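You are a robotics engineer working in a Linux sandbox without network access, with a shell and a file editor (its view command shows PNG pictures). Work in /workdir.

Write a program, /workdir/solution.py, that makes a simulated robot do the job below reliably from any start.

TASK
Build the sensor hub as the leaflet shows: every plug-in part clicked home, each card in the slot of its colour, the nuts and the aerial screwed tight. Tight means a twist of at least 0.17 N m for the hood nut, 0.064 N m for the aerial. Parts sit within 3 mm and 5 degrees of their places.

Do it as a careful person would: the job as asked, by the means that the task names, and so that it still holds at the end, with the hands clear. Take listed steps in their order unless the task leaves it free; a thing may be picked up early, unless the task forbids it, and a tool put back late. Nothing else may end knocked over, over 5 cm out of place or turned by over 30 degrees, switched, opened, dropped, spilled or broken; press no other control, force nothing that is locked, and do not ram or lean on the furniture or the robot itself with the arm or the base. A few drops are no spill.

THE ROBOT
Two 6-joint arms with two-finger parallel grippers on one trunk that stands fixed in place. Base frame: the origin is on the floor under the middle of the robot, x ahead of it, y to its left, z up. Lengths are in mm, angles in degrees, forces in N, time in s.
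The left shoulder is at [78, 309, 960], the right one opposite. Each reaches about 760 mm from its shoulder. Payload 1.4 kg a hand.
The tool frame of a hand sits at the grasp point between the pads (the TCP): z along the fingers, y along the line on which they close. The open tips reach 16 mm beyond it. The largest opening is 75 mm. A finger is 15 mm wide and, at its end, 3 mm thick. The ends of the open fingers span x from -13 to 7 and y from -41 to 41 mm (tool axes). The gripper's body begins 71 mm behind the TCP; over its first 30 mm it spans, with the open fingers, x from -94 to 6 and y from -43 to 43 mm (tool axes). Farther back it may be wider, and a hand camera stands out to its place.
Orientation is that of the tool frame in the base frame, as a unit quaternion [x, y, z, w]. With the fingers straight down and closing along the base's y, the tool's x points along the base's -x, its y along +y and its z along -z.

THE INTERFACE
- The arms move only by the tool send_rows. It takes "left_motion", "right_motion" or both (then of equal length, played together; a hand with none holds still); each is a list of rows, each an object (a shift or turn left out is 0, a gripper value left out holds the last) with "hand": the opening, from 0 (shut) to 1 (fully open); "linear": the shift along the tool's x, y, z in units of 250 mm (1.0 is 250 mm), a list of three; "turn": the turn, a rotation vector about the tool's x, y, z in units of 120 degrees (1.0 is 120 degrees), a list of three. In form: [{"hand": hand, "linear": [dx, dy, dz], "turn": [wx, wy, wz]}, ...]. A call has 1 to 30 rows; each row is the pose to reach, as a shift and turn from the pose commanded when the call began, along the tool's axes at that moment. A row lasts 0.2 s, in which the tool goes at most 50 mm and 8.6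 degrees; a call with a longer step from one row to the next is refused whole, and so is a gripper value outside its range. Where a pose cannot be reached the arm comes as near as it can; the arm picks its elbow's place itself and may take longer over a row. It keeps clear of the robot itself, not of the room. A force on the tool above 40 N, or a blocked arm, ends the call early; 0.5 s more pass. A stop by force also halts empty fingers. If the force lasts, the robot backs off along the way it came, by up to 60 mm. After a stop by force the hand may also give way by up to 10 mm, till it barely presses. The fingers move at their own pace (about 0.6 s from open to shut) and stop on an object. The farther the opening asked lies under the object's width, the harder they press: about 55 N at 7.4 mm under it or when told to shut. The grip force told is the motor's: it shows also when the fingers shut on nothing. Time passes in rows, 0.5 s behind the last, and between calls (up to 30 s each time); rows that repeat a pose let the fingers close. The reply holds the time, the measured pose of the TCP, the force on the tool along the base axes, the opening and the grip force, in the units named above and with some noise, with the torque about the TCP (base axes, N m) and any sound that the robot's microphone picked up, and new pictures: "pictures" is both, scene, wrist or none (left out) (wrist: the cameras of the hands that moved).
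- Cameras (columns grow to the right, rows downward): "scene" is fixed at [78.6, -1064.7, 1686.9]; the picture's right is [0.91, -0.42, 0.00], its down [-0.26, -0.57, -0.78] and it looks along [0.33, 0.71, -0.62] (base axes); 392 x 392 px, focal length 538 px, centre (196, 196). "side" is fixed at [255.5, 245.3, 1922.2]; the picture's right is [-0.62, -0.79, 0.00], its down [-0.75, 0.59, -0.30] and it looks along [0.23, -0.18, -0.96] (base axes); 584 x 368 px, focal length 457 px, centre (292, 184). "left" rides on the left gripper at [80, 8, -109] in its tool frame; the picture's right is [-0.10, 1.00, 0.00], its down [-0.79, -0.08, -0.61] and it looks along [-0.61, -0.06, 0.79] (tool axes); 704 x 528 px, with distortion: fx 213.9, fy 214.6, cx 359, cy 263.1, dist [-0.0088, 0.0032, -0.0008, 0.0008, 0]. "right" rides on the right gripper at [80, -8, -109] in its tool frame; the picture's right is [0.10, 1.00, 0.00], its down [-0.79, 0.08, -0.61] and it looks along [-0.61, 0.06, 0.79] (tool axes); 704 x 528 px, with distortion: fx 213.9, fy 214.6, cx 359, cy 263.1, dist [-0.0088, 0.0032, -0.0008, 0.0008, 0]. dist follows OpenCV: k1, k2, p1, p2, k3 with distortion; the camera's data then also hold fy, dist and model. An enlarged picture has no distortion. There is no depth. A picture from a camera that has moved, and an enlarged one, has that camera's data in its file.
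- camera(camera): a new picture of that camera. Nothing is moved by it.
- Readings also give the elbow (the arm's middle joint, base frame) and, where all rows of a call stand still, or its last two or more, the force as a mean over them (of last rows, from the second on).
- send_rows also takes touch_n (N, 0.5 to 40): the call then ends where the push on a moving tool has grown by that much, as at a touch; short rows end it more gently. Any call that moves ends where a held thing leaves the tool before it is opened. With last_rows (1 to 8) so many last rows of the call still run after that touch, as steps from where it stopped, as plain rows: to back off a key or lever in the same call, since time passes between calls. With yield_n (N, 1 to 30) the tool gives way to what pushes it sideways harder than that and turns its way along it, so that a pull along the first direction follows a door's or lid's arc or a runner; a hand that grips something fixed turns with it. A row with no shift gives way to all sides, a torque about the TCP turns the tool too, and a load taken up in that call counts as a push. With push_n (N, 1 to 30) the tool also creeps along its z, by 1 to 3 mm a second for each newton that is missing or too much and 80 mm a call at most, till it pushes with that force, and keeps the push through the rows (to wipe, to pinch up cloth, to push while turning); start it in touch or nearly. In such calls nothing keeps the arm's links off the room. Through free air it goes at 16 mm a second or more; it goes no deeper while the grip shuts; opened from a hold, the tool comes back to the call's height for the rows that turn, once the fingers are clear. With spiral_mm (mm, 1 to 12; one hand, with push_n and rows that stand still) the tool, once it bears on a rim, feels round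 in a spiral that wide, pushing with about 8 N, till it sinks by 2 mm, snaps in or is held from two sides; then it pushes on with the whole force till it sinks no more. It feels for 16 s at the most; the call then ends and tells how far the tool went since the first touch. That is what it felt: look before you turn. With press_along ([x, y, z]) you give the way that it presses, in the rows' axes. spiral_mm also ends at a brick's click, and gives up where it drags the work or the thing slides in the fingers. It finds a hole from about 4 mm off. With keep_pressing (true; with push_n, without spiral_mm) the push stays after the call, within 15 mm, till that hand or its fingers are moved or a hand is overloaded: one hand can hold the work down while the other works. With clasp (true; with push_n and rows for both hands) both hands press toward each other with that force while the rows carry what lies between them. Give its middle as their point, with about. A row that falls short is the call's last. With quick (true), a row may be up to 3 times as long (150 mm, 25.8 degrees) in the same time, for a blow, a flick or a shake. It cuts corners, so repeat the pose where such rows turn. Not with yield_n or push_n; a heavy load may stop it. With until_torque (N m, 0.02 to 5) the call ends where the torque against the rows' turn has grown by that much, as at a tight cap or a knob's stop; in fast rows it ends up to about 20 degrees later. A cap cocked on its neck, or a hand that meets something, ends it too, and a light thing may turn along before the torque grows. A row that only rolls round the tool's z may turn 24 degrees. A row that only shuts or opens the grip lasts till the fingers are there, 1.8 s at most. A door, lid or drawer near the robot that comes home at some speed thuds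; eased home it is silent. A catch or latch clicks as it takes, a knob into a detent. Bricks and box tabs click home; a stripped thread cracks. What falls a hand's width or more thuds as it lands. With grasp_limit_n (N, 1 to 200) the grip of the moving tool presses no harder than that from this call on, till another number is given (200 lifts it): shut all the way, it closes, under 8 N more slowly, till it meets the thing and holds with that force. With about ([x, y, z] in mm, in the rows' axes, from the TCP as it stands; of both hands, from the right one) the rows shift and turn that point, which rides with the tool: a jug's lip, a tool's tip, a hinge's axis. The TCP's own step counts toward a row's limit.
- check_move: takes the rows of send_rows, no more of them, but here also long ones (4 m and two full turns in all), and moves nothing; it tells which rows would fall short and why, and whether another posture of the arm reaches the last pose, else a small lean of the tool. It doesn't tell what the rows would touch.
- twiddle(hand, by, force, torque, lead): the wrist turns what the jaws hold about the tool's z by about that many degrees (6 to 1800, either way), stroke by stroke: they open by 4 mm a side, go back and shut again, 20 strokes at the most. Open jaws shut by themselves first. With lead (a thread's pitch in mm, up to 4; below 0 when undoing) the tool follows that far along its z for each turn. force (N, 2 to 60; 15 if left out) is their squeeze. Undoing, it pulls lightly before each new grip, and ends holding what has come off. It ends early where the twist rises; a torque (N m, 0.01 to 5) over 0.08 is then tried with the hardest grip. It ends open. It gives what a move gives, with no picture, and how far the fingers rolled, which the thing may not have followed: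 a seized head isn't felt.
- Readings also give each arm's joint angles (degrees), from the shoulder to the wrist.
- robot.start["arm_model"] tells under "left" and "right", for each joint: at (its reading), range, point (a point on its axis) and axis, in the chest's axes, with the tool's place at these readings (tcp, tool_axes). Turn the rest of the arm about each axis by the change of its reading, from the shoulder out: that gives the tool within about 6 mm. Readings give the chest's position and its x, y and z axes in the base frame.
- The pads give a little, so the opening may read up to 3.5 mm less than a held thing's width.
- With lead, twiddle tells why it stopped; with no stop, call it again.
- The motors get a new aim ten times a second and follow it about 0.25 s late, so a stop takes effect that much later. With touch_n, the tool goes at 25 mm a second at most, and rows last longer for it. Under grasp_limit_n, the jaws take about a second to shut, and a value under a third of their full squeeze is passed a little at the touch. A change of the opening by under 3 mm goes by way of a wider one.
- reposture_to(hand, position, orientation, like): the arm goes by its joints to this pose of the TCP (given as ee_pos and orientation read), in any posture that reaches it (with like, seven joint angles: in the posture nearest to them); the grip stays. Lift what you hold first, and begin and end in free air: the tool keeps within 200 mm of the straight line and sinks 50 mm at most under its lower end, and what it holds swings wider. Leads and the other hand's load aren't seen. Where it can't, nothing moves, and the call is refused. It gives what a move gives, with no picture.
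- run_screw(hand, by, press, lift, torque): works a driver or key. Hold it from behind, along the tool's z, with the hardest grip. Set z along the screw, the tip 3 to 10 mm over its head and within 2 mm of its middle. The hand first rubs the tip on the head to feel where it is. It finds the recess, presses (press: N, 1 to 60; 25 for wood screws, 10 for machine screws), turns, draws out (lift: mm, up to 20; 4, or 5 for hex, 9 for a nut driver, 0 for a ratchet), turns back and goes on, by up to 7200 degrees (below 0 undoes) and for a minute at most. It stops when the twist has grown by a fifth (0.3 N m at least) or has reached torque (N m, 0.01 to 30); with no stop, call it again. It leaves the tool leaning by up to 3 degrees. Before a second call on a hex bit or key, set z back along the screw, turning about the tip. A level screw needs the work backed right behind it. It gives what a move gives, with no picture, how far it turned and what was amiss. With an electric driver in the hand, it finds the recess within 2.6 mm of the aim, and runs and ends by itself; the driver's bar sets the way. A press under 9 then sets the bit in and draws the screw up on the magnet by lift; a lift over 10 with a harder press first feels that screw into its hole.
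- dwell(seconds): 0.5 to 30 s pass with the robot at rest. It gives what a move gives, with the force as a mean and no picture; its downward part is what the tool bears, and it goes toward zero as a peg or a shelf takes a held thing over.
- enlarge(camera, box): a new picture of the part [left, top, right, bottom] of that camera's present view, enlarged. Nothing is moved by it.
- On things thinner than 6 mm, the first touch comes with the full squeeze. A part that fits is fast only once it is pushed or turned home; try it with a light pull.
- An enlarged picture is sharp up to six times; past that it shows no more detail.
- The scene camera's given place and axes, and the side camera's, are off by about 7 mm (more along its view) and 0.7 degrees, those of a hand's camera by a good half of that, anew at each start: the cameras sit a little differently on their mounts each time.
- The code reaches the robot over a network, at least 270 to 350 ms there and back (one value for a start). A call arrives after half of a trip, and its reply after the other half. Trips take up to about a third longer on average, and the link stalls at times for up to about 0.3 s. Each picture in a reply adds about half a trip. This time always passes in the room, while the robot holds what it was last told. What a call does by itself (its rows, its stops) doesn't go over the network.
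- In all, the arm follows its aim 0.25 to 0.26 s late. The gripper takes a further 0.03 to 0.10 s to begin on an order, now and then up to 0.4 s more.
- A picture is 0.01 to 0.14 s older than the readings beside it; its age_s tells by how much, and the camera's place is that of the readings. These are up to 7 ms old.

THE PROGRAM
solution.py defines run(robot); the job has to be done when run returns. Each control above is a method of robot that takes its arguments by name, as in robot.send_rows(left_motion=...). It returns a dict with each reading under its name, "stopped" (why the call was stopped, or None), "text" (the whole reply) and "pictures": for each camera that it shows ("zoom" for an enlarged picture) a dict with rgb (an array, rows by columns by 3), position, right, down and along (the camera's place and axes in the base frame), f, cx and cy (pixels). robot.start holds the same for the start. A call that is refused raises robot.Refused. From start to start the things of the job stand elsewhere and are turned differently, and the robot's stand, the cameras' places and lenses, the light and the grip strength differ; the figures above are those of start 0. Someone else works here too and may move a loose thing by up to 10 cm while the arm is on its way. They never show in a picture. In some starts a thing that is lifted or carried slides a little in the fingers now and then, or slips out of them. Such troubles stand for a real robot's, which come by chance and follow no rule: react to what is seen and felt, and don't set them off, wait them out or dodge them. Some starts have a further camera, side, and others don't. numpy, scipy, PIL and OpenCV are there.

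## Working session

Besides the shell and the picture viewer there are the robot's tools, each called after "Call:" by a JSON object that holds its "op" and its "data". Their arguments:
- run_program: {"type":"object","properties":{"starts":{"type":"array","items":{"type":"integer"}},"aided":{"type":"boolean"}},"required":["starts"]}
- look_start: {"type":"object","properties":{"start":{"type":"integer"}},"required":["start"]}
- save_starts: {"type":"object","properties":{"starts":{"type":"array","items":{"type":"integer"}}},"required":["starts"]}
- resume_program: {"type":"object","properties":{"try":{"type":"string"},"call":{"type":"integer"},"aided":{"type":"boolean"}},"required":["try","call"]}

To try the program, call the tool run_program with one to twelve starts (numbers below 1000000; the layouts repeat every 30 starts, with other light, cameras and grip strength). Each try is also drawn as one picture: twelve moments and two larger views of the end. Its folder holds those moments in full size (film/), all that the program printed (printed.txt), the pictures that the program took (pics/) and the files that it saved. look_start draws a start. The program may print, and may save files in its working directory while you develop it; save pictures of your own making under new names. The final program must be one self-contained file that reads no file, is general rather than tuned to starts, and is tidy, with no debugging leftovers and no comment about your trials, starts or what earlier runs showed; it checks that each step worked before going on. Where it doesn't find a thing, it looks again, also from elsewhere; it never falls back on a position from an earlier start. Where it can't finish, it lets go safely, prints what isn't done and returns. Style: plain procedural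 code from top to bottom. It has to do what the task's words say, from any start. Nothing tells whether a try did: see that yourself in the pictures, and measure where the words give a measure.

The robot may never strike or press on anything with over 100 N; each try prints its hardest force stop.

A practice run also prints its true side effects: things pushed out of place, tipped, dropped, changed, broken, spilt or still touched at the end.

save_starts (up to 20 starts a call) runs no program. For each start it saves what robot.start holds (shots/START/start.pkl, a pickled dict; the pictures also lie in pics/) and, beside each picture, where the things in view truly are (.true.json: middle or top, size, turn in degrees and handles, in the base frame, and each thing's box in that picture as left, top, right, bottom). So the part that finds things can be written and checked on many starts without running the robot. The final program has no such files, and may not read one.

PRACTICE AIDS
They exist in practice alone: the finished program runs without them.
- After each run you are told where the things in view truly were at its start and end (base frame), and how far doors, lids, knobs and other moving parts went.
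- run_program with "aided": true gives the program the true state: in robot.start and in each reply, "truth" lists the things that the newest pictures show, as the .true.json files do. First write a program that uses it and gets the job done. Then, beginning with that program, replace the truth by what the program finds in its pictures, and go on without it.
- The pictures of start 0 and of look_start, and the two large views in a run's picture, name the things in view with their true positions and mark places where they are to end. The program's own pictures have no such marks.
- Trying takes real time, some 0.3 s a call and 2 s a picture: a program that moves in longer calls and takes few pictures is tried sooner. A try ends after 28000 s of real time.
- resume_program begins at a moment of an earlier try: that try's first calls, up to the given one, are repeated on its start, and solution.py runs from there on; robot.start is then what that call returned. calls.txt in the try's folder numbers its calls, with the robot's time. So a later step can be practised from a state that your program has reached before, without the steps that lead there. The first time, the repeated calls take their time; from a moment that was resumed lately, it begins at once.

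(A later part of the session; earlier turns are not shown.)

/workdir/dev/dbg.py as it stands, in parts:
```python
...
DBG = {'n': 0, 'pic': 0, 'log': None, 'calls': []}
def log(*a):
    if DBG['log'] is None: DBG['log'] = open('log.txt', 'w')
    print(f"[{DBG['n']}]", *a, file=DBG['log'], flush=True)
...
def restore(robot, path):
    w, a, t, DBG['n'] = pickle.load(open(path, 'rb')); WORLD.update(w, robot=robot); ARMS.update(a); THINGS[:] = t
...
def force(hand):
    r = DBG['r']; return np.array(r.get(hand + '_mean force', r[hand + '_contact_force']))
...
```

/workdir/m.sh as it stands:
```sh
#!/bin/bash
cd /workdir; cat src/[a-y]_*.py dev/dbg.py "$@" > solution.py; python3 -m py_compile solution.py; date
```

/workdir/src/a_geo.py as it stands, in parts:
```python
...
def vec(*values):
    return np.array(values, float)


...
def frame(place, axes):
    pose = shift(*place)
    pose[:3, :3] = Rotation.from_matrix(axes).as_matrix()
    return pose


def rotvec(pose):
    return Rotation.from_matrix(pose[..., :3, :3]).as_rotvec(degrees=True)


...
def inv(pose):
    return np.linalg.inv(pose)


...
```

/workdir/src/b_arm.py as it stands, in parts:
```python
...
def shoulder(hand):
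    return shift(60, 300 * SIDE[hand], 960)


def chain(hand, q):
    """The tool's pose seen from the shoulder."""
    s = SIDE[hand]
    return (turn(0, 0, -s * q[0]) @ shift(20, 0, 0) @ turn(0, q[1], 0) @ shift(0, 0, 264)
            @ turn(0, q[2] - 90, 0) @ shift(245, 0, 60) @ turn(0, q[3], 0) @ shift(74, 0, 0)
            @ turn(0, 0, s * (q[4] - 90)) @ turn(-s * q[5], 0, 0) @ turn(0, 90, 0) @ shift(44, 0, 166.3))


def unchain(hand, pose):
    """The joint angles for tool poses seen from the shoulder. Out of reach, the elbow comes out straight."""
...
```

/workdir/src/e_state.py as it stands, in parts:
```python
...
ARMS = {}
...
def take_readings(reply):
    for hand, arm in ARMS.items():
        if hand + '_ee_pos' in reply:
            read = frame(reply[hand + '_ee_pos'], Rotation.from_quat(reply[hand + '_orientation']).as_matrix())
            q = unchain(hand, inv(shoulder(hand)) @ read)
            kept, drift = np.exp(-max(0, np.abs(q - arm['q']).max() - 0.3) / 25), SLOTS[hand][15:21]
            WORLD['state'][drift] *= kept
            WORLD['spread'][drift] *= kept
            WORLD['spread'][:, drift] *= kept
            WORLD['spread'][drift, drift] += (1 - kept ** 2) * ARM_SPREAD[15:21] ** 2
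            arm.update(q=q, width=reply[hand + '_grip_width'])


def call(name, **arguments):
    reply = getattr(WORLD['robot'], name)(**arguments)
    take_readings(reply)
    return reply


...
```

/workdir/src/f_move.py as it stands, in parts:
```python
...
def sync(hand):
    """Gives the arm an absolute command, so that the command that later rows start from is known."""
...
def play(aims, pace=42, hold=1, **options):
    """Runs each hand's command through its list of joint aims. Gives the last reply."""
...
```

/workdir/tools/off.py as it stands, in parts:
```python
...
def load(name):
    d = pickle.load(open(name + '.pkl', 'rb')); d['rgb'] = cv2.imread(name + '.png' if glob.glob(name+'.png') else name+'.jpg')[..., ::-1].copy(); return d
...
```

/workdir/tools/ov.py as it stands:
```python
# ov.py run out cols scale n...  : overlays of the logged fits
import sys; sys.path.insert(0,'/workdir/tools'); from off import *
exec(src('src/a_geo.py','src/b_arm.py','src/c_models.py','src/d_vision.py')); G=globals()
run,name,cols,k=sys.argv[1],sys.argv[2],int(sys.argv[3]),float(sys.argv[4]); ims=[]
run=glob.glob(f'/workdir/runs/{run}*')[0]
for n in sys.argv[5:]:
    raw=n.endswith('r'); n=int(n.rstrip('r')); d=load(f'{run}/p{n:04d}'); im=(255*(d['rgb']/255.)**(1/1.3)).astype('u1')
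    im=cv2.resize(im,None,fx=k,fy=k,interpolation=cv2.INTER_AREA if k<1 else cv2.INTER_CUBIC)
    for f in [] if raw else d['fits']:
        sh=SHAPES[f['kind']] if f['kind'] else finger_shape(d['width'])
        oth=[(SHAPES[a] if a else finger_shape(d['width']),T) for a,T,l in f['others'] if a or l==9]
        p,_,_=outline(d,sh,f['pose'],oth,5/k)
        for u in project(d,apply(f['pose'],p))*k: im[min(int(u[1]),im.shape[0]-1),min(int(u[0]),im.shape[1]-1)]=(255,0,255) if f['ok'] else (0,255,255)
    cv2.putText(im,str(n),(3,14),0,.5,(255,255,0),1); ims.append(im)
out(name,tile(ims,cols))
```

Call:
{"op": "run_program", "data": {"starts": [16], "aided": true}}

```text
start 16: the program ran to its end; ended at 124 s after 85 calls; force stops 0; side effects: none; picture: runs/012_start16/film.png
truly, at the start (base frame, mm): hub chassis middle [462.0, 80.0, 786.0], turned -80.0 degrees; main board middle [551.0, 410.0, 765.0], turned -85.0 degrees; hub hood middle [549.0, -247.0, 780.0], turned -177.0 degrees; blue sensor card middle [325.0, 292.0, 744.0], turned -103.0 degrees; yellow sensor card middle [380.0, 585.0, 744.0], turned 113.0 degrees; red sensor card middle [434.0, 376.0, 752.0], turned -178.0 degrees; relay middle [287.0, 366.0, 753.0], turned 73.0 degrees; relay middle [328.0, 16.0, 753.0], turned 40.0 degrees; relay middle [279.0, 200.0, 753.0], turned -36.0 degrees; fuse carrier middle [336.0, 352.0, 749.0], turned -146.0 degrees; fuse carrier middle [296.0, 110.0, 749.0], turned 27.0 degrees; flex connector middle [424.0, -347.0, 759.0], turned 89.0 degrees; flex connector middle [352.0, -112.0, 759.0], turned 177.0 degrees; flex connector middle [293.0, -24.0, 759.0], turned 180.0 degrees; flex connector middle [467.0, -384.0, 759.0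], turned -71.0 degrees; terminal plug middle [613.0, 55.0, 749.0], turned 154.0 degrees
truly, at the end (base frame, mm): hub chassis middle [462.0, 80.0, 786.0], turned -80.0 degrees; main board middle [463.0, 78.0, 785.0], turned -80.0 degrees; hub hood middle [549.0, -247.0, 780.0], turned -177.0 degrees; blue sensor card middle [325.0, 292.0, 744.0], turned -103.0 degrees; yellow sensor card middle [380.0, 585.0, 744.0], turned 113.0 degrees; red sensor card middle [434.0, 376.0, 752.0], turned -178.0 degrees; relay middle [287.0, 366.0, 753.0], turned 73.0 degrees; relay middle [328.0, 16.0, 753.0], turned 40.0 degrees; relay middle [279.0, 200.0, 753.0], turned -36.0 degrees; fuse carrier middle [336.0, 352.0, 749.0], turned -146.0 degrees; fuse carrier middle [296.0, 110.0, 749.0], turned 27.0 degrees; flex connector middle [424.0, -347.0, 759.0], turned 89.0 degrees; flex connector middle [352.0, -112.0, 759.0], turned 177.0 degrees; flex connector middle [293.0, -24.0, 759.0], turned 180.0 degrees; flex connector middle [467.0, -384.0, 759.0], turned -71.0 degrees; terminal plug middle [613.0, 55.0, 749.0], turned 154.0 degrees
```

```bash
cd /workdir; cat runs/012*/log.txt | cut -c1-220
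```

```text
[4]    see p4 l None ok sh 0.85 chi 4 srch 86 d [ 1.4  3.  -0.3  0.5 -0.  -0.2] sd [0.1 0.  0.2 0.  0.1 0.1] 0.2s
[6] lag [-0.55  0.5  -0.5  -0.36 -0.73 -0.54] err [-0.71 -0.73  2.46 -0.13  0.18  0.12]
[7]    see p7 l chassis ok sh 0.91 chi 3 srch 166 d [ 4.3 10.  -0.9 -0.8 -1.3  2.9] sd [0.2 0.1 0.3 0.1 0.1 0. ] 0.3s
[8]    see p8 l board ok sh 0.90 chi 1 srch 52 d [-1.4 -1.9 -1.8 -0.2  0.   0.4] sd [0.1 0.2 0.3 0.1 0.1 0.1] 0.7s
[9] lag [ 0.22  0.73 -0.29 -0.04 -0.17  0.34] err [ 2.95 -0.27 -1.94  0.14  0.67 -0.03]
[10]    see p10 l chassis ok sh 0.77 chi 14 srch 29 d [-0.7 -1.8  2.  -0.6  1.2  0. ] sd [0.1 0.1 0.2 0.1 0.1 0.1] 0.2s
[11]    see p11 l board ok sh 0.83 chi 13 srch 23 d [-0.   1.2 -4.3  0.3 -0.6 -0.2] sd [0.6 0.4 0.5 0.1 0.1 0.1] 0.4s
[12] lag [-0.19 -0.77  0.58 -0.83 -0.41  0.02] err [ 1.43  0.49 -1.51 -0.21  0.25  0.26]
[13]    see p13 l chassis ok sh 0.78 chi 15 srch 24 d [ 2.5 -1.5  3.9  0.1  0.3  0.1] sd [0.4 0.1 0.3 0.1 0.1 0. ] 0.2s
[14]    see p14 l board ok sh 0.84 chi 19 srch 21 d [-2.2  0.6 -4.1 -0.2 -0.3  0.1] sd [0.  0.2 0.2 0.1 0.1 0.1] 0.4s
[16]    see p16 l None ok sh 0.79 chi 3 srch 20 d [ 0.1  0.1 -0.6  0.1 -0.   0. ] sd [0.1 0.1 0.1 0.1 0.1 0.2] 0.1s
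[16] left [-2.69 -0.67 -8.21 -0.2  -0.33 -0.37  0.04 -0.31 -0.37  0.32  0.92 -3.01  1.51 -0.16 -0.36  0.43  0.45  1.   -0.01  0.07  0.21 -1.51 -3.63  0.32  0.12  0.23  0.48]
[18]    see p18 r None ok sh 0.86 chi 5 srch 86 d [ 4.4  0.4 -2.8  0.1  0.5 -0.4] sd [0.1 0.  0.2 0.  0.1 0.1] 0.2s
[20] lag [ 0.02  0.86 -1.11 -0.2   0.56  0.06] err [ 1.84  2.42  2.82 -0.1   0.38  0.25]
[21]    see p21 r chassis ok sh 0.71 chi 4 srch 196 d [-15.6  11.2   4.5   3.    0.7   2. ] sd [0.4 0.2 0.4 0.1 0.1 0. ] 0.4s
[22]    see p22 r hood ok sh 0.92 chi 29 srch 26 d [ 5.6  8.8  0.1 -0.1  0.1 -0.6] sd [0.2 0.3 0.3 0.3 0.1 0. ] 0.2s
[23] lag [-0.21  0.32 -0.09  0.56  0.47  0.13] err [-0.86  3.2   0.42 -0.13 -0.26 -0.12]
[24]    see p24 r chassis ok sh 0.76 chi 5 srch 27 d [ 0.7 -1.1  0.1 -0.6  0.5  0.3] sd [0.2 0.2 0.3 0.1 0.1 0.1] 0.3s
[25]    see p25 r hood ok sh 0.91 chi 5 srch 19 d [ 1.2 -0.4  0.  -0.2  0.4 -0.5] sd [0.2 0.3 0.3 0.3 0.1 0.1] 0.2s
[26] lag [-0.36 -0.95  0.76 -0.67 -0.67 -0.58] err [-0.45  0.35  0.55 -0.29  0.4   0.01]
[27]    see p27 r chassis ok sh 0.75 chi 19 srch 34 d [-10.4   5.5  -1.4   0.4  -0.3  -0.5] sd [0.7 0.3 0.4 0.1 0.1 0. ] 0.3s
[28]    see p28 r hood ok sh 0.90 chi 58 srch 20 d [-1.2  5.3 -3.9 -0.   0.1  0.2] sd [0.1 0.1 0.2 0.1 0.1 0. ] 0.3s
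[30]    see p30 r None ok sh 0.83 chi 6 srch 19 d [ 0.   0.1 -0.5 -0.  -0.3  0.1] sd [0.1 0.1 0.1 0.1 0.1 0.2] 0.1s
[30] right [ 9.99 -0.27 -3.12  0.09  0.09  0.14  0.02  0.18 -0.32  2.91  1.41  1.64  3.43 -0.45 -1.34  0.34 -0.46  0.36 -0.19  0.12 -0.21 -3.47 -0.31  3.17 -0.34 -0.09  0.27]
[30] CHECKPOINT cal 30
[30] left 39 0.0
[34]    see p34 l board ok sh 0.72 chi 4 srch 24 d [ 0.8 -0.9  1.2 -0.1  0.4 -0.4] sd [0.1 0.1 0.2 0.3 0.2 0.1] 0.7s
[36]    see p36 l board ok sh 0.79 chi 1 srch 15 d [-0.4  0.8  0.4 -0.   0.1 -0.1] sd [0.  0.1 0.2 0.2 0.1 0.1] 0.6s
[37] arrive [ 0.17 -0.63 -1.14  0.17  0.2   0.01]
[38] settle 0.5313701684291027
[39]    see p39 l board ok sh 0.77 chi 0 srch 13 d [ 0.1  0.1  0.  -0.1 -0.1  0. ] sd [0.  0.1 0.1 0.2 0.1 0.1] 0.6s
[40] width 39.8 of 39
[41]    see p41 l board ok sh 0.76 chi 0 srch 15 d [ 0.   0.1 -0.   0.   0.1 -0.1] sd [0.  0.1 0.2 0.2 0.1 0.1] 0.6s
[43]    see p43 l board ok sh 0.73 chi 0 srch 13 d [ 0.  -0.  -0.1 -0.   0.   0. ] sd [0.  0.1 0.2 0.2 0.1 0.1] 0.7s
[43] in hand vs plan [ 0.27 -0.07 -0.68 -0.17 -0.18  0.01]
[43] CHECKPOINT held 43
[45] at 85 off [-2.66 -5.77 76.96 -1.38  0.81  0.35] F [-3.5  2.1 -2.2] lag [-0.36  0.31 -1.47  1.09  0.8   0.07] w 39.8
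[46]    see p46 l board ok sh 0.74 chi 0 srch 11 d [ 0.   0.  -0.1 -0.   0.   0. ] sd [0.  0.1 0.2 0.2 0.1 0.1] 0.6s
[46]    see p46 l chassis NO sh 0.00 chi -1 srch 17 d [-0.  0.  0.  0.  0.  0.] sd [100. 100. 100. 100. 100. 100.] 0.1s
[52] settle 1.0202220493594856
[52] at 85 off [ 0.02 -0.88 85.62 -0.4  -0.13 -0.11] F [ 1.2 -0.5 -2. ] lag [-0.23 -0.54 -0.46  0.52 -0.29 -0.13] w 39.8
[53] at 45 off [ 2.49  0.36 44.32  0.06 -0.48 -0.11] F [-0.6  0.8 -0.7] lag [ 0.16  0.63  0.3  -0.29  0.8   0.21] w 39.8
[54]    see p54 l board ok sh 0.77 chi 0 srch 10 d [ 0.  -0.   0.1 -0.  -0.1  0. ] sd [0.  0.1 0.2 0.2 0.1 0.1] 0.6s
[54]    see p54 l chassis NO sh 0.00 chi -1 srch 18 d [ 0.  0.  0. -0. -0.  0.] sd [100. 100. 100. 100. 100. 100.] 0.1s
[60] settle 3.9723898686249717
[60] at 45 off [-0.94 -0.79 37.68 -0.56 -0.02  0.05] F [ 2.7 -0.8 -2. ] lag [-0.05 -1.7   0.53  0.09  0.55 -0.14] w 39.8
[61] at 20 off [ 1.08  0.12 16.78 -0.3   0.21 -0.2 ] F [-1.5  0.6 -1.4] lag [ 0.16 -0.28  1.19 -0.91  0.59  0.3 ] w 39.8
[62]    see p62 l board ok sh 0.80 chi 1 srch 9 d [-0.   0.1 -0.3  0.1  0.1  0. ] sd [0.  0.1 0.2 0.2 0.1 0.1] 0.6s
[62]    see p62 l chassis NO sh 0.00 chi -1 srch 18 d [-0.  0.  0.  0.  0. -0.] sd [100. 100. 100. 100. 100. 100.] 0.1s
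[68] settle 2.077677264179552
[68] at 20 off [-1.47 -1.18 19.19 -0.62  0.2   0.23] F [ 0.6  0.8 -2.3] lag [-0.13 -1.44 -1.33  1.17 -0.12 -0.43] w 39.8
[69] at 9 off [ 2.16  0.22  9.37  0.39 -0.44 -0.09] F [-1.2  0.5  3.3] lag [ 0.09  1.11 -0.2   0.06  0.55 -0.2 ] w 39.8
[70]    see p70 l board ok sh 0.83 chi 2 srch 9 d [ 0.1 -0.  -0.2  0.1 -0.4 -0. ] sd [0.1 0.1 0.2 0.2 0.1 0.1] 0.4s
[70]    see p70 l chassis ok sh 0.65 chi 9 srch 18 d [ 1.1 -2.4  1.  -0.1 -0.6 -0.7] sd [53.  43.3 87.8 84.6 11.8 18.3] 0.2s
[76] settle 0.879207728670278
[76] at 9 off [0.47 0.67 8.88 0.13 0.04 0.19] F [-1.   2.   3.5] lag [ 0.37  1.    0.09  1.21  0.36 -0.3 ] w 39.8
[76] CHECKPOINT over 76
[77] at 5 off [ 1.95  1.25  8.48  0.35 -0.39  0.19] F [-0.5  0.   3.4] lag [ 0.34  0.99  0.43 -0.36 -0.11 -0.37] w 39.8
[78] at 2 off [-0.57  3.06  8.18  0.51 -0.4   0.42] F [-0.4 -0.9  3.8] lag [ 0.01  1.43  0.17 -0.57  0.44 -0.26] w 39.8
[79] at 0 off [ 1.44  1.8   8.08  0.51 -0.4   0.19] F [0.7 0.2 5.9] lag [ 0.25  1.49  0.63 -0.91 -0.2  -0.43] w 39.8
[80] at -2 off [ 1.6   1.58  7.98  0.51 -0.4   0.19] F [0.1 0.6 6.5] lag [ 0.23  1.66  0.62 -1.2  -0.25 -0.34] w 39.8
[81] at -5 off [ 1.88  1.43  7.88  0.51 -0.4   0.19] F [-0.2  1.3  7.4] lag [ 0.18  1.86  0.91 -1.69 -0.29 -0.38] w 39.8
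[82]    see p82 l board ok sh 0.83 chi 0 srch 9 d [ 0.1 -0.  -0.2  0.  -0.2  0. ] sd [0.1 0.1 0.2 0.2 0.1 0.1] 0.5s
[82]    see p82 l chassis NO sh 0.28 chi -1 srch 14 d [ 2.1  0.3  1.3  0.1 -0.7  0.4] sd [11.1  1.3  1.8  5.7  6.2  1. ] 0.2s
[82] down off [ 1.9   1.44  7.82  0.54 -0.56  0.19] F [-0.2  1.3  7.4] lag [ 0.18  1.86  0.91 -1.69 -0.29 -0.38] w 39.8
[85]    see p85 l board ok sh 0.81 chi 8 srch 17 d [-0.5 -0.9  0.4  2.8 -1.  -0.1] sd [0.1 0.1 0.2 0.3 0.2 0.1] 0.5s
[85]    see p85 l chassis ok sh 0.86 chi 29 srch 11 d [-1.7 -0.1 -0.4  0.2 -1.3  0.3] sd [0.2 0.1 0.2 0.2 0.1 0.1] 0.1s
[85] free off [ 3.17  0.95  8.28  2.78 -0.75 -0.11] F [ 2.7 -1.8 -0.7] lag [ 0.17 -1.02 -0.55  0.7  -0.37 -0.23] w 53.6
[85] CHECKPOINT board 85
[85] CHECKPOINT end 85
```

```bash
cd /workdir; export OMP_NUM_THREADS=1 OPENBLAS_NUM_THREADS=1; python3 tools/ov.py 012 a 3 0.6 7 27 28 43 70 85; cat > tools/jl.py <<'E'
import pickle,sys,glob,numpy as np
np.set_printoptions(precision=2,suppress=True,linewidth=220,formatter={'float':lambda x:'%6.2f'%x})
C=pickle.load(open(glob.glob(f'/workdir/runs/{sys.argv[1]}*')[0]+'/calls.pkl','rb')); h=sys.argv[2]; a,b=int(sys.argv[3]),int(sys.argv[4]); o=int(sys.argv[5]) if len(sys.argv)>5 else 0
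pq=pa=None
for i,(n,kw,r,A) in enumerate(C):
    q,aim=A[h]['q'],A[h]['aim']
    if n!='enlarge' and aim is not None:
        if a<=i+1+o<=b and pq is not None: print(i+1+o,'t%.1f'%r['time'],'daim',aim-pa,'dq',q-pq,'lag',aim-q)
        pq,pa=q,aim
E
python3 tools/jl.py 012 left 44 81
```

```text
44 t70.4 daim [ 39.64  -6.01   0.25   5.69   0.12  44.47] dq [ 39.88  -7.09   0.83   5.99  -0.45  44.35] lag [ -0.01  -0.49  -2.12   0.97   0.91   0.48]
45 t71.8 daim [ -0.53   1.25  -0.06   1.40   0.12   0.20] dq [ -0.18   0.44  -0.72   1.28   0.23   0.62] lag [ -0.36   0.31  -1.47   1.09   0.80   0.07]
47 t74.3 daim [  0.00  -1.37   0.16   0.00   0.14  -0.58] dq [ -0.11  -0.10  -0.01   0.11   0.01  -0.27] lag [ -0.24  -0.95  -1.30   0.97   0.94  -0.25]
48 t75.6 daim [  0.00   0.06  -0.15   0.00  -0.25  -0.19] dq [  0.04  -0.05  -0.19   0.23   0.11   0.05] lag [ -0.29  -0.84  -1.26   0.75   0.57  -0.49]
49 t76.8 daim [  0.00   0.17  -0.30   0.00   0.19   0.15] dq [ -0.11  -0.11  -0.84   0.13   0.13  -0.01] lag [ -0.18  -0.57  -0.72   0.62   0.63  -0.33]
50 t78.1 daim [  0.00   0.00  -0.43   0.00  -1.21  -0.10] dq [ -0.05  -0.17   0.02  -0.26  -0.40  -0.05] lag [ -0.13  -0.39  -1.17   0.88  -0.19  -0.38]
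51 t79.3 daim [  0.00   0.00   0.34   0.00   0.00  -0.07] dq [  0.00   0.13  -0.09   0.19   0.03  -0.00] lag [ -0.13  -0.52  -0.74   0.69  -0.22  -0.45]
52 t80.5 daim [  0.00   0.00  -0.25   0.00   0.00   0.01] dq [  0.10   0.02  -0.54   0.16   0.07  -0.31] lag [ -0.23  -0.54  -0.46   0.52  -0.29  -0.13]
53 t82.4 daim [  0.52   1.41   9.63 -10.50   1.13   0.47] dq [  0.13   0.24   8.87  -9.69   0.04   0.13] lag [  0.16   0.63   0.30  -0.29   0.80   0.21]
55 t84.8 daim [  0.00   0.00   0.31   0.00   0.21   0.14] dq [  0.15   0.48   0.62  -0.23   0.45   0.15] lag [  0.01   0.16  -0.01  -0.06   0.56   0.20]
56 t86.1 daim [ -0.48  -1.65   0.18   0.00   0.00  -0.43] dq [ -0.33  -0.01   0.11   0.02   0.02  -0.17] lag [ -0.15  -1.48   0.05  -0.08   0.54  -0.06]
57 t87.3 daim [  0.53   0.05   0.00   0.00   0.00   0.34] dq [  0.33  -0.14   0.21  -0.20   0.10   0.08] lag [  0.06  -1.29  -0.16   0.12   0.45   0.20]
58 t88.6 daim [ -0.49  -0.09   0.00   0.00   0.00   0.06] dq [ -0.28   0.11  -0.80   0.34  -0.04   0.22] lag [ -0.15  -1.49   0.64  -0.22   0.49   0.04]
59 t89.8 daim [  0.00   0.11  -0.07   0.00  -1.20  -0.48] dq [ -0.07  -0.09   0.45  -0.39  -0.70  -0.07] lag [ -0.09  -1.29   0.12   0.17  -0.01  -0.37]
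60 t91.0 daim [  0.00  -0.26   0.50   0.00   0.72  -0.06] dq [ -0.04   0.15   0.10   0.08   0.16  -0.29] lag [ -0.05  -1.70   0.53   0.09   0.55  -0.14]
61 t92.4 daim [  0.46   3.05   2.38  -4.40   0.38   0.44] dq [  0.25   1.63   1.72  -3.39   0.34   0.00] lag [  0.16  -0.28   1.19  -0.91   0.59   0.30]
63 t95.0 daim [  0.00  -0.99   0.09   0.00   0.20   0.16] dq [  0.05  -0.23   0.74  -0.52   0.11   0.05] lag [  0.11  -1.04   0.54  -0.40   0.68   0.41]
64 t96.2 daim [  0.00  -0.31   0.41   0.00  -0.00  -0.09] dq [ -0.02   0.06   0.71  -0.30  -0.06   0.07] lag [  0.13  -1.41   0.24  -0.09   0.74   0.25]
65 t97.5 daim [  0.00  -0.14   0.00   0.00  -0.04   0.07] dq [ -0.00  -0.17   0.57  -0.87   0.06   0.16] lag [  0.13  -1.37  -0.33   0.77   0.64   0.16]
66 t98.7 daim [  0.00   0.20  -1.18   1.51  -0.01  -0.41] dq [  0.09  -0.00  -0.12   0.56   0.17  -0.07] lag [  0.04  -1.17  -1.39   1.72   0.46  -0.17]
67 t100.0 daim [ -0.55  -0.49   0.00   0.00  -0.94  -0.15] dq [ -0.38  -0.00  -0.67   0.73  -0.45  -0.06] lag [ -0.13  -1.66  -0.71   0.99  -0.03  -0.26]
68 t101.2 daim [  0.00   0.00  -1.35   0.91  -0.23  -0.16] dq [  0.00  -0.21  -0.73   0.73  -0.14   0.00] lag [ -0.13  -1.44  -1.33   1.17  -0.12  -0.43]
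69 t102.8 daim [  0.52   2.46   3.44  -4.51   0.87   0.21] dq [  0.30  -0.09   2.31  -3.40   0.20  -0.01] lag [  0.09   1.11  -0.20   0.06   0.55  -0.20]
71 t105.2 daim [  0.29   0.00   0.00   1.62   0.00  -0.23] dq [  0.02   0.31  -0.74   0.89  -0.06  -0.08] lag [  0.36   0.79   0.53   0.79   0.61  -0.35]
72 t106.4 daim [  0.10   0.00   0.00   0.33   0.00   0.07] dq [  0.04  -0.14   0.20  -0.30   0.09   0.04] lag [  0.41   0.93   0.33   1.42   0.52  -0.32]
73 t107.7 daim [  0.00   0.00   0.00  -0.01  -0.94  -0.06] dq [  0.02   0.02   0.02   0.22  -0.31  -0.14] lag [  0.39   0.91   0.31   1.19  -0.10  -0.24]
74 t108.9 daim [  0.00   0.00   0.00  -0.04   0.69  -0.09] dq [ -0.01   0.08  -0.16   0.07   0.11  -0.01] lag [  0.41   0.83   0.47   1.07   0.48  -0.31]
75 t110.2 daim [  0.00   0.00   0.00   0.14   0.00   0.11] dq [  0.05  -0.12   0.26  -0.16   0.11   0.14] lag [  0.36   0.95   0.22   1.37   0.36  -0.34]
76 t111.4 daim [  0.00   0.00   0.00  -0.22   0.00   0.03] dq [ -0.01  -0.05   0.12  -0.07   0.00  -0.01] lag [  0.37   1.00   0.09   1.21   0.36  -0.30]
77 t112.8 daim [ -0.02  -0.19   0.72  -2.20  -0.64  -0.05] dq [  0.02  -0.19   0.38  -0.63  -0.17   0.02] lag [  0.34   0.99   0.43  -0.36  -0.11  -0.37]
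78 t114.2 daim [ -0.66   0.22   0.22  -0.60   0.65   0.01] dq [ -0.34  -0.22   0.48  -0.39   0.10  -0.10] lag [  0.01   1.43   0.17  -0.57   0.44  -0.26]
79 t115.7 daim [  0.53   0.15   0.31  -0.29  -0.64  -0.12] dq [  0.29   0.09  -0.14   0.06  -0.00   0.05] lag [  0.25   1.49   0.63  -0.91  -0.20  -0.43]
80 t117.1 daim [  0.01   0.15   0.04  -0.33  -0.04   0.12] dq [  0.03  -0.01   0.05  -0.04  -0.00   0.03] lag [  0.23   1.66   0.62  -1.20  -0.25  -0.34]
81 t118.5 daim [ -0.02   0.23   0.25  -0.49  -0.04   0.00] dq [  0.04   0.03  -0.03   0.00  -0.00   0.04] lag [  0.18   1.86   0.91  -1.69  -0.29  -0.38]
```

View /workdir/v/a.png

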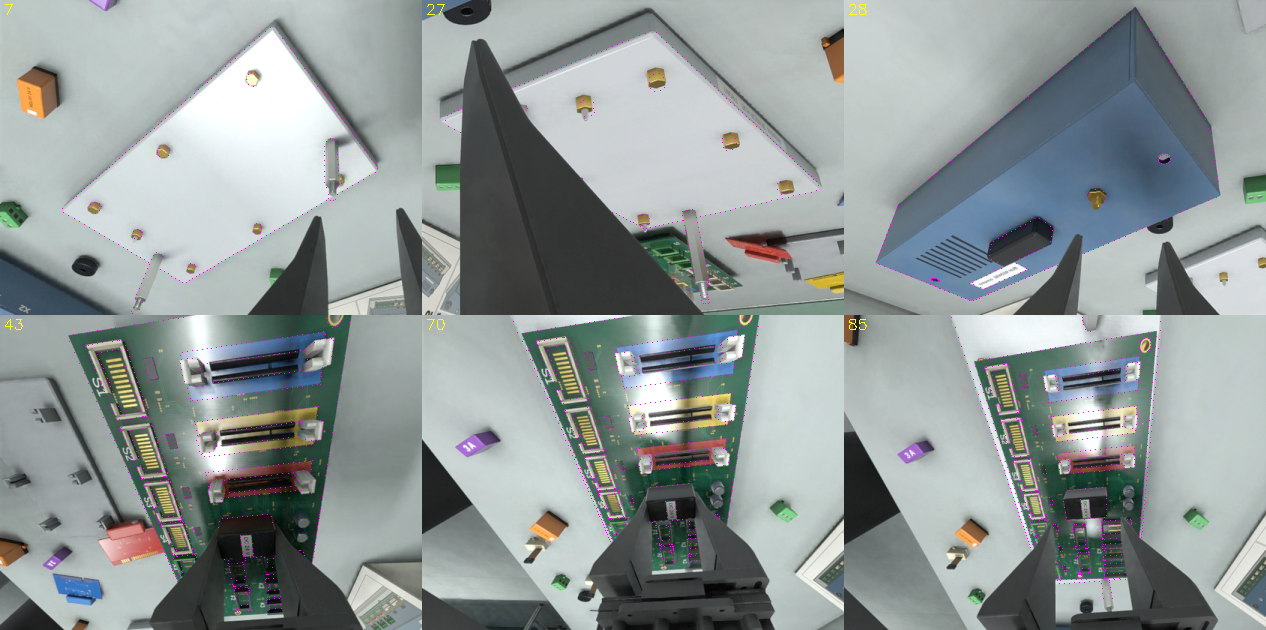

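```bash
cd /workdir; python3 tools/jl.py 012 left 3 43; cat > /tmp/a.py <<'E'
import pickle,sys,glob,numpy as np
np.set_printoptions(precision=2,suppress=True,linewidth=220,formatter={'float':lambda x:'%6.2f'%x})
C=pickle.load(open('/workdir/runs/012_start16/calls.pkl','rb'))
for n in (7,10,34,36,39,41,43,46,54,62,70,82):
    p=pickle.load(open(f'/workdir/runs/012_start16/p{n:04d}.pkl','rb')); print(n,p['q']-C[n-1][3]['left']['q'], np.array(C[n-2][2]['left_joint angles'])[[0,1,3,4,5,6]]-C[n-1][3]['left']['q'])
print(C[46][2])
E
python3 /tmp/a.py
```

```text
3 t3.2 daim [  0.00   0.00   0.00   0.00   0.00   0.00] dq [ -0.08   0.00   0.02  -0.02  -0.00   0.04] lag [  0.10  -0.02   0.00   0.02   0.00  -0.02]
5 t6.3 daim [  0.00   0.00   0.00   0.00   0.00   0.00] dq [  0.08  -0.00  -0.02   0.02   0.00  -0.04] lag [  0.02  -0.02   0.02  -0.00   0.00   0.02]
6 t8.1 daim [ -2.05  10.99  -1.44 -19.24  -1.74 -17.19] dq [ -1.48  10.48  -0.92 -18.88  -1.00 -16.62] lag [ -0.55   0.50  -0.50  -0.36  -0.73  -0.54]
9 t12.6 daim [ 20.73  17.09 -16.15  10.05  -0.10  59.41] dq [ 19.96  16.85 -16.36   9.73  -0.67  58.52] lag [  0.22   0.73  -0.29  -0.04  -0.17   0.34]
12 t17.5 daim [-33.77 -20.43  34.61 -30.70 -19.08 -101.40] dq [-33.36 -18.92  33.73 -29.91 -18.84 -101.07] lag [ -0.19  -0.77   0.58  -0.83  -0.41   0.02]
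15 t20.4 daim [  0.00   0.00   0.00   0.00   0.00   0.00] dq [ -0.05  -0.09   0.18  -0.11  -0.01   0.06] lag [ -0.14  -0.69   0.40  -0.72  -0.40  -0.05]
17 t22.4 daim [  0.00   0.00   0.00   0.00   0.00   0.00] dq [ -0.02  -0.02   0.02   0.00  -0.00  -0.02] lag [ -0.12  -0.67   0.38  -0.73  -0.40  -0.03]
19 t26.7 daim [-44.10  -8.49 -15.47  29.11  19.41  44.25] dq [-43.94  -8.52 -14.35  27.67  18.57  43.89] lag [ -0.29  -0.65  -0.74   0.71   0.44   0.33]
20 t29.8 daim [  0.00   0.00   0.00   0.00   0.00   0.00] dq [ -0.07   0.03  -0.05   0.03  -0.00   0.03] lag [ -0.21  -0.67  -0.69   0.68   0.44   0.30]
23 t33.7 daim [  0.00   0.00   0.00   0.00   0.00   0.00] dq [ -0.03   0.01  -0.08   0.07  -0.00  -0.03] lag [ -0.19  -0.68  -0.61   0.61   0.45   0.32]
26 t38.8 daim [  0.00   0.00   0.00   0.00   0.00   0.00] dq [ -0.11  -0.09   0.06  -0.07  -0.07  -0.06] lag [ -0.07  -0.59  -0.66   0.68   0.52   0.38]
29 t41.6 daim [  0.00   0.00   0.00   0.00   0.00   0.00] dq [ -0.03   0.01  -0.05   0.05  -0.00  -0.03] lag [ -0.05  -0.60  -0.61   0.63   0.52   0.41]
31 t46.3 daim [  0.00   0.00   0.00   0.00   0.00   0.00] dq [ -0.01   0.02  -0.07   0.05  -0.00  -0.01] lag [ -0.04  -0.62  -0.54   0.59   0.52   0.42]
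32 t50.9 daim [ 40.72  60.20 -55.20   6.78   0.96 -85.62] dq [ 40.47  58.94 -55.85   7.25   1.00 -84.70] lag [  0.22   0.64   0.11   0.12   0.48  -0.50]
33 t52.1 daim [  0.00   0.00   0.00   0.00   0.00   0.00] dq [  0.01   0.46  -0.85   0.39  -0.00   0.01] lag [  0.20   0.18   0.95  -0.27   0.48  -0.52]
35 t55.1 daim [  0.17   0.13  10.91 -11.22   0.29  -0.43] dq [  0.09  -0.65  11.84 -11.05   0.34  -0.97] lag [  0.29   0.96   0.02  -0.44   0.43   0.02]
37 t58.1 daim [  0.04   1.83   1.81  -3.73  -0.02   0.84] dq [  0.07   2.06   1.51  -3.42   0.17   0.56] lag [  0.25   0.73   0.32  -0.75   0.24   0.30]
38 t59.3 daim [  0.00   0.13   0.00  -0.25   0.00   0.00] dq [ -0.04  -0.09   0.19  -0.25  -0.17  -0.04] lag [  0.29   0.96   0.14  -0.75   0.41   0.34]
40 t61.7 daim [  0.00   0.00   0.00   0.00   0.00   0.00] dq [  0.05  -0.07   0.24  -0.34   0.15  -0.03] lag [  0.24   1.03  -0.10  -0.42   0.26   0.37]
42 t64.7 daim [  0.03  -3.96  -5.97   8.88  -0.00   0.03] dq [  0.05  -1.36  -4.53   7.19  -0.07   0.04] lag [  0.23  -1.57  -1.55   1.27   0.33   0.36]
7 [ -0.01  -0.01   0.01   0.08  -0.05   0.05] [ -0.05   0.03  -0.10   0.04  -0.08  -0.02]
10 [  0.05  -0.03   0.08  -0.11  -0.02   0.04] [ -0.01  -0.02  -0.04   0.01  -0.01  -0.04]
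34 [  0.03  -0.17   0.42  -0.16   0.09   0.01] [  0.02   0.05  -0.13   0.09   0.05   0.06]
36 [ -0.02  -0.14   0.28  -0.08   0.06  -0.00] [  0.03   0.00   0.03   0.04   0.01   0.03]
39 [  0.00  -0.05   0.16  -0.06   0.07   0.02] [ -0.00   0.03  -0.07   0.01   0.01   0.01]
41 [ -0.04  -0.02   0.03   0.10  -0.06   0.03] [ -0.05   0.10  -0.20   0.24  -0.04   0.04]
43 [ -0.04  -0.06   0.18  -0.07   0.02   0.01] [  0.00   0.06  -0.07   0.05   0.03  -0.00]
46 [  0.02  -0.34   0.66  -0.40  -0.00   0.02] [  0.01  -0.19   0.32  -0.22  -0.04  -0.07]
54 [  0.06  -0.01   0.11  -0.05   0.05   0.13] [  0.01   0.06  -0.11   0.01   0.05   0.10]
62 [  0.00  -0.18   0.32  -0.16  -0.10   0.03] [ -0.01  -0.08   0.18  -0.11  -0.07  -0.03]
70 [ -0.01  -0.15   0.23  -0.15  -0.03   0.01] [  0.05  -0.03  -0.02  -0.05  -0.06  -0.06]
82 [  0.03  -0.13   0.24  -0.11   0.01   0.06] [  0.02  -0.03   0.04  -0.00  -0.03  -0.03]
{'stopped': None, 'time': 74.3, 'left_ee_pos': [463.9, 86.8, 864.4], 'left_orientation': [0.621, 0.784, -0.009, -0.02], 'left_contact_force': [-4.4, 1.0, -2.5], 'left_wrist_torque': [-0.03, -0.03, -0.01], 'left_grip_width': 39.8, 'left_grasp_force': 50.1, 'left_joint angles': [31.5, 58.2, 0.0, 44.6, 79.5, 89.3, -45.3], 'left_elbow': [266.4, 171.4, 1101.1], 'right_ee_pos': [251.3, -528.7, 1005.4], 'right_orientation': [0.327, 0.938, -0.037, 0.112], 'right_contact_force': [0.7, 0.3, -1.3], 'right_wrist_torque': [0.01, -0.04, 0.02], 'right_grip_width': 59.7, 'right_grasp_force': 0.0, 'right_joint angles': [-50.0, 3.1, 0.0, 94.8, 68.9, 87.2, -11.2], 'right_elbow': [83.7, -326.9, 1225.5], "left joints allow a turn about the tool's z of": [70.0, -170.0], 'chest position': [-0.0, -0.0, 959.9], 'chest axes': [[1.0, 0.0, 0.0], [0.0, 1.0, 0.0], [0.0, 0.0, 1.0]], 'truth': [{'name': 'hub chassis',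 'centre': [462.0, 80.0, 786.0], 'size': [290.0, 150.0, 93.0], 'yaw': -80.0, 'tilt': 0, 'foot_top_z': [740.0, 833.0]}, {'name': 'main board', 'centre': [458.0, 79.0, 853.0], 'size': [230.0, 130.0, 26.0], 'yaw': -80.0, 'tilt': 2, 'foot_top_z': [835.0, 870.0]}, {'name': 'hub hood', 'centre': [549.0, -247.0, 780.0], 'size': [276.0, 94.0, 81.0], 'yaw': -177.0, 'tilt': 0, 'foot_top_z': [740.0, 821.0]}, {'name': 'blue sensor card', 'centre': [325.0, 292.0, 744.0], 'size': [12.0, 56.0, 44.0], 'yaw': -103.0, 'tilt': 81, 'foot_top_z': [735.0, 754.0]}, {'name': 'yellow sensor card', 'centre': [380.0, 585.0, 744.0], 'size': [12.0, 56.0, 44.0], 'yaw': 113.0, 'tilt': 81, 'foot_top_z': [735.0, 754.0]}, {'name': 'red sensor card', 'centre': [434.0, 376.0, 752.0], 'size': [12.0, 56.0, 44.0], 'yaw': -178.0, 'tilt': 90, 'foot_top_z': [735.0, 768.0]}, {'name': 'relay', 'centre': [287.0, 366.0, 753.0], 'size': [15.0, 30.0, 27.0], 'yaw': 73.0, 'tilt': 0, 'foot_top_z': [740.0, 767.0]}, {'name': 'relay', 'centre': [328.0, 16.0, 753.0], 'size': [15.0, 30.0, 27.0], 'yaw': 40.0, 'tilt': 0, 'foot_top_z': [740.0, 767.0]}, {'name': 'relay', 'centre': [279.0, 200.0, 753.0], 'size': [15.0, 30.0, 27.0], 'yaw': -36.0, 'tilt': 0, 'foot_top_z': [740.0, 767.0]}, {'name': 'fuse carrier', 'centre': [336.0, 352.0, 749.0], 'size': [26.0, 10.0, 18.0], 'yaw': -146.0, 'tilt': 0, 'foot_top_z': [740.0, 758.0]}, {'name': 'fuse carrier', 'centre': [296.0, 110.0, 749.0], 'size': [26.0, 10.0, 18.0], 'yaw': 27.0, 'tilt': 0, 'foot_top_z': [740.0, 758.0]}, {'name': 'flex connector', 'centre': [424.0, -347.0, 759.0], 'size': [24.0, 14.0, 38.0], 'yaw': 89.0, 'tilt': 0, 'foot_top_z': [740.0, 778.0]}, {'name': 'flex connector', 'centre': [352.0, -112.0, 759.0], 'size': [24.0, 14.0, 38.0], 'yaw': 177.0, 'tilt': 0, 'foot_top_z':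 [740.0, 778.0]}, {'name': 'flex connector', 'centre': [293.0, -24.0, 759.0], 'size': [24.0, 14.0, 38.0], 'yaw': 180.0, 'tilt': 0, 'foot_top_z': [740.0, 778.0]}, {'name': 'flex connector', 'centre': [467.0, -384.0, 759.0], 'size': [24.0, 14.0, 38.0], 'yaw': -71.0, 'tilt': 0, 'foot_top_z': [740.0, 778.0]}, {'name': 'terminal plug', 'centre': [613.0, 55.0, 749.0], 'size': [22.0, 16.0, 18.0], 'yaw': 154.0, 'tilt': 0, 'foot_top_z': [740.0, 758.0]}]}
```

```bash
cd /workdir; cat > /tmp/a.py <<'E'
import sys; sys.path.insert(0,'/workdir/tools'); from off import *
exec(src('src/a_geo.py','src/b_arm.py'))
np.set_printoptions(formatter={'float':lambda x:'%6.2f'%x})
C=pickle.load(open('/workdir/runs/012_start16/calls.pkl','rb'))
R=[c[2] for c in C[33:] if 'right_ee_pos' in c[2]]
print(np.std([r['right_ee_pos'] for r in R],0),np.std([r['right_joint angles'] for r in R],0),np.std([r['right_orientation'] for r in R],0)*115, np.std([r['right_contact_force'] for r in R],0))
E=[]
for c in C:
    r=c[2]
    if 'left_ee_pos' in r:
        q=np.array(r['left_joint angles'])[[0,1,3,4,5,6]]; T=frame(r['left_ee_pos'],Rot.from_quat(r['left_orientation']).as_matrix()); F=shoulder('left')@chain('left',q); E.append(np.r_[T[:3,3]-F[:3,3],rotvec(T@inv(F))])
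print(np.mean(E,0),np.std(E,0))
pq=None
for i,c in enumerate(C):
    r=c[2]
    if 'left_ee_pos' in r and 31<=i+1<=77:
        q=np.array(r['left_joint angles'])[[0,1,3,4,5,6]]; aim=c[3]['left']['aim']
        if pq is not None: print(i+1,'daim',aim-pa,'dq',q-pq,'lag',aim-q)
        pq,pa=q,aim
E
python3 /tmp/a.py
```

```text
[  0.13   0.31   0.89] [  0.05   0.09   0.00   0.11   0.05   0.03   0.00] [  0.07   0.05   0.11   0.11] [  0.56   0.44   0.68]
[ -0.01   0.01  -0.01   0.01   0.01  -0.00] [  0.21   0.25   0.23   0.05   0.05   0.06]
32 daim [ 40.72  60.20 -55.20   6.78   0.96 -85.62] dq [ 40.50  59.00 -56.00   7.40   1.00 -84.80] lag [  0.19   0.63   0.18   0.04   0.43  -0.48]
33 daim [  0.00   0.00   0.00   0.00   0.00   0.00] dq [  0.00   0.50  -0.90   0.40   0.00   0.10] lag [  0.19   0.13   1.08  -0.36   0.43  -0.58]
35 daim [  0.17   0.13  10.91 -11.22   0.29  -0.43] dq [  0.10  -0.70  12.00 -11.10   0.30  -1.00] lag [  0.25   0.96  -0.01  -0.48   0.42  -0.01]
37 daim [  0.04   1.83   1.81  -3.73  -0.02   0.84] dq [  0.00   2.00   1.60  -3.50   0.10   0.50] lag [  0.29   0.79   0.20  -0.71   0.30   0.33]
38 daim [  0.00   0.13   0.00  -0.25   0.00   0.00] dq [  0.00   0.00   0.00  -0.20  -0.10   0.00] lag [  0.29   0.93   0.20  -0.76   0.40   0.33]
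40 daim [  0.00   0.00   0.00   0.00   0.00   0.00] dq [  0.00   0.00   0.10  -0.10   0.10   0.00] lag [  0.29   0.93   0.10  -0.66   0.30   0.33]
42 daim [  0.03  -3.96  -5.97   8.88  -0.00   0.03] dq [  0.10  -1.40  -4.40   7.00   0.00   0.00] lag [  0.22  -1.63  -1.47   1.22   0.30   0.36]
44 daim [ 39.64  -6.01   0.25   5.69   0.12  44.47] dq [ 39.90  -7.20   1.10   5.80  -0.50  44.40] lag [ -0.03  -0.44  -2.32   1.11   0.92   0.44]
45 daim [ -0.53   1.25  -0.06   1.40   0.12   0.20] dq [ -0.20   0.30  -0.60   1.20   0.20   0.50] lag [ -0.36   0.51  -1.79   1.30   0.84   0.14]
47 daim [  0.00  -1.37   0.16   0.00   0.14  -0.58] dq [ -0.10   0.00  -0.10   0.10   0.10  -0.20] lag [ -0.26  -0.86  -1.52   1.20   0.89  -0.25]
48 daim [  0.00   0.06  -0.15   0.00  -0.25  -0.19] dq [  0.00   0.00  -0.30   0.30   0.10   0.10] lag [ -0.26  -0.80  -1.37   0.90   0.53  -0.54]
49 daim [  0.00   0.17  -0.30   0.00   0.19   0.15] dq [ -0.10   0.00  -1.10   0.40   0.10   0.00] lag [ -0.16  -0.63  -0.57   0.50   0.62  -0.39]
50 daim [  0.00   0.00  -0.43   0.00  -1.21  -0.10] dq [  0.00  -0.10  -0.20  -0.20  -0.40  -0.10] lag [ -0.16  -0.53  -0.81   0.70  -0.19  -0.39]
51 daim [  0.00   0.00   0.34   0.00   0.00  -0.07] dq [  0.00   0.00   0.20   0.10   0.10   0.00] lag [ -0.16  -0.53  -0.67   0.60  -0.29  -0.46]
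52 daim [  0.00   0.00  -0.25   0.00   0.00   0.01] dq [  0.00   0.00  -0.50   0.10  -0.10  -0.30] lag [ -0.16  -0.53  -0.42   0.50  -0.19  -0.15]
53 daim [  0.52   1.41   9.63 -10.50   1.13   0.47] dq [  0.20   0.30   8.80  -9.70   0.20   0.20] lag [  0.16   0.58   0.40  -0.30   0.74   0.12]
55 daim [  0.00   0.00   0.31   0.00   0.21   0.14] dq [  0.10   0.40   0.80  -0.30   0.40   0.00] lag [  0.06   0.18  -0.09  -0.00   0.56   0.25]
56 daim [ -0.48  -1.65   0.18   0.00   0.00  -0.43] dq [ -0.20   0.00   0.10   0.00   0.00  -0.10] lag [ -0.23  -1.47  -0.01  -0.00   0.56  -0.07]
57 daim [  0.53   0.05   0.00   0.00   0.00   0.34] dq [  0.20   0.00   0.00   0.00   0.10   0.10] lag [  0.11  -1.42  -0.01  -0.00   0.46   0.17]
58 daim [ -0.49  -0.09   0.00   0.00   0.00   0.06] dq [ -0.20   0.00  -0.60   0.10   0.00   0.20] lag [ -0.19  -1.51   0.59  -0.10   0.46   0.03]
59 daim [  0.00   0.11  -0.07   0.00  -1.20  -0.48] dq [ -0.10  -0.10   0.30  -0.20  -0.70  -0.10] lag [ -0.09  -1.30   0.22   0.10  -0.04  -0.35]
60 daim [  0.00  -0.26   0.50   0.00   0.72  -0.06] dq [ -0.10   0.00   0.50  -0.20   0.10  -0.40] lag [  0.01  -1.55   0.22   0.30   0.58  -0.01]
61 daim [  0.46   3.05   2.38  -4.40   0.38   0.44] dq [  0.30   1.70   1.60  -3.30   0.30   0.10] lag [  0.17  -0.20   1.01  -0.80   0.66   0.33]
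63 daim [  0.00  -0.99   0.09   0.00   0.20   0.16] dq [  0.00  -0.10   0.50  -0.40   0.10   0.10] lag [  0.17  -1.09   0.60  -0.40   0.76   0.39]
64 daim [  0.00  -0.31   0.41   0.00  -0.00  -0.09] dq [  0.00   0.00   0.80  -0.40   0.00   0.00] lag [  0.17  -1.40   0.20   0.00   0.76   0.30]
65 daim [  0.00  -0.14   0.00   0.00  -0.04   0.07] dq [  0.00  -0.20   0.60  -0.80   0.10   0.20] lag [  0.17  -1.34  -0.40   0.80   0.62   0.17]
66 daim [  0.00   0.20  -1.18   1.51  -0.01  -0.41] dq [  0.10   0.10  -0.30   0.70   0.10  -0.10] lag [  0.07  -1.24  -1.28   1.61   0.51  -0.14]
67 daim [ -0.55  -0.49   0.00   0.00  -0.94  -0.15] dq [ -0.30  -0.20  -0.40   0.50  -0.30  -0.10] lag [ -0.18  -1.52  -0.88   1.11  -0.13  -0.19]
68 daim [  0.00   0.00  -1.35   0.91  -0.23  -0.16] dq [  0.00  -0.10  -0.90   0.90  -0.20   0.00] lag [ -0.18  -1.42  -1.32   1.12  -0.16  -0.35]
69 daim [  0.52   2.46   3.44  -4.51   0.87   0.21] dq [  0.30  -0.10   2.30  -3.50   0.10   0.00] lag [  0.04   1.14  -0.18   0.11   0.61  -0.14]
71 daim [  0.29   0.00   0.00   1.62   0.00  -0.23] dq [  0.00   0.20  -0.40   0.70   0.10   0.00] lag [  0.32   0.94   0.22   1.02   0.51  -0.37]
72 daim [  0.10   0.00   0.00   0.33   0.00   0.07] dq [  0.00  -0.10   0.00  -0.10   0.00   0.00] lag [  0.42   1.04   0.22   1.46   0.51  -0.30]
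73 daim [  0.00   0.00   0.00  -0.01  -0.94  -0.06] dq [  0.00   0.10  -0.10   0.20  -0.30   0.00] lag [  0.42   0.94   0.32   1.25  -0.13  -0.36]
74 daim [  0.00   0.00   0.00  -0.04   0.69  -0.09] dq [  0.00   0.00   0.10  -0.10   0.10  -0.10] lag [  0.42   0.94   0.22   1.30   0.46  -0.34]
75 daim [  0.00   0.00   0.00   0.14   0.00   0.11] dq [  0.00   0.00  -0.10   0.20   0.00   0.10] lag [  0.42   0.94   0.32   1.24   0.46  -0.34]
76 daim [  0.00   0.00   0.00  -0.22   0.00   0.03] dq [  0.00   0.00   0.10  -0.10   0.10   0.00] lag [  0.42   0.94   0.22   1.12   0.36  -0.30]
77 daim [ -0.02  -0.19   0.72  -2.20  -0.64  -0.05] dq [  0.10  -0.20   0.40  -0.70  -0.10   0.00] lag [  0.30   0.94   0.53  -0.39  -0.18  -0.35]
```

```bash
cd /workdir; cat > /tmp/a.py <<'E'
import pickle
C=pickle.load(open('/workdir/runs/012_start16/calls.pkl','rb')); p=None
for i,c in enumerate(C[30:]):
    q=c[2].get('right_joint angles')
    if q and q!=p: print(i+31,c[2]['time'],q,c[2]['right_ee_pos']); p=q
E
python3 /tmp/a.py | head -12; python3 - <<'E'
s=open('/workdir/src/e_state.py').read()
s=s.replace("""            read = frame(reply[hand + '_ee_pos'], Rotation.from_quat(reply[hand + '_orientation']).as_matrix())
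            q = unchain(hand, inv(shoulder(hand)) @ read)
""","""            q = np.delete(reply[hand + '_joint angles'], 2)
""")
open('/workdir/src/e_state.py','w').write(s)
E
cat > dev/t2.py <<'E'
def show(txt, hand='left'):
    log(txt.ljust(10), 't', DBG['r']['time'], 'q', ARMS[hand]['q'], 'lag', ARMS[hand]['aim'] - ARMS[hand]['q'], 'F', force(hand))
def main(robot):
    restore(robot, '/workdir/runs/012_start16/ck_held.pkl'); take_readings(robot.start); h = 'left'; arm = ARMS[h]
    for q0 in (vec(31.5, 55, 44.6, 79.5, 89.3, -45.3), vec(20, 30, 80, 70, 89, -40)):
        play({h: [vec(arm['aim'][0], 50, 45, 80, 89, arm['aim'][5]), q0]}); show('move')
        for i in range(3): call('dwell', seconds=1); show('dwell')
        for i in range(3): play({h: [q0]}, hold=0); show('zero')
        for i in range(4): play({h: [q0 + vec(1, 0, 0, 0, 0, 0) * (-1) ** i * .5]}, hold=0); show('j1')
        for i in range(4): play({h: [q0 + vec(0, 0, .5, 0, 0, 0) * (i + 1)]}, hold=0); show('j3')
        for i in range(2): play({h: [arm['aim']]}, hold=3); show('zero')
        for i in range(4): play({h: [arm['aim'] - vec(0, 0, .5, 0, 0, 0)]}, hold=3); show('j3h')
        sync(h); show('sync')
E
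./m.sh dev/t2.py
```

```text
31 46.3 [-49.9, 3.2, 0.0, 95.1, 68.8, 87.1, -11.3] [251.3, -527.8, 1003.4]
32 50.9 [-49.9, 3.2, 0.0, 95.0, 68.8, 87.1, -11.2] [251.3, -528.0, 1003.8]
35 55.1 [-50.0, 3.2, 0.0, 95.0, 68.8, 87.1, -11.2] [251.2, -528.1, 1004.0]
38 59.3 [-50.0, 3.1, 0.0, 94.9, 68.8, 87.1, -11.2] [251.2, -528.3, 1004.4]
40 61.7 [-50.0, 3.1, 0.0, 94.9, 68.8, 87.2, -11.2] [251.2, -528.4, 1004.5]
42 64.7 [-50.0, 3.1, 0.0, 94.9, 68.9, 87.2, -11.2] [251.2, -528.5, 1004.8]
44 70.4 [-50.0, 3.1, 0.0, 94.8, 68.9, 87.2, -11.2] [251.2, -528.6, 1005.2]
51 79.3 [-50.0, 3.0, 0.0, 94.8, 68.9, 87.2, -11.2] [251.2, -528.8, 1005.7]
52 80.5 [-50.1, 3.0, 0.0, 94.8, 68.9, 87.2, -11.2] [251.2, -528.9, 1005.8]
55 84.8 [-50.1, 3.0, 0.0, 94.7, 68.9, 87.2, -11.2] [251.3, -528.9, 1006.0]
71 105.2 [-50.1, 2.9, 0.0, 94.6, 68.9, 87.2, -11.2] [251.0, -529.2, 1006.8]
77 112.8 [-50.1, 2.9, 0.0, 94.6, 69.0, 87.2, -11.2] [250.9, -529.3, 1007.1]
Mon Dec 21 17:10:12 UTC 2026
```

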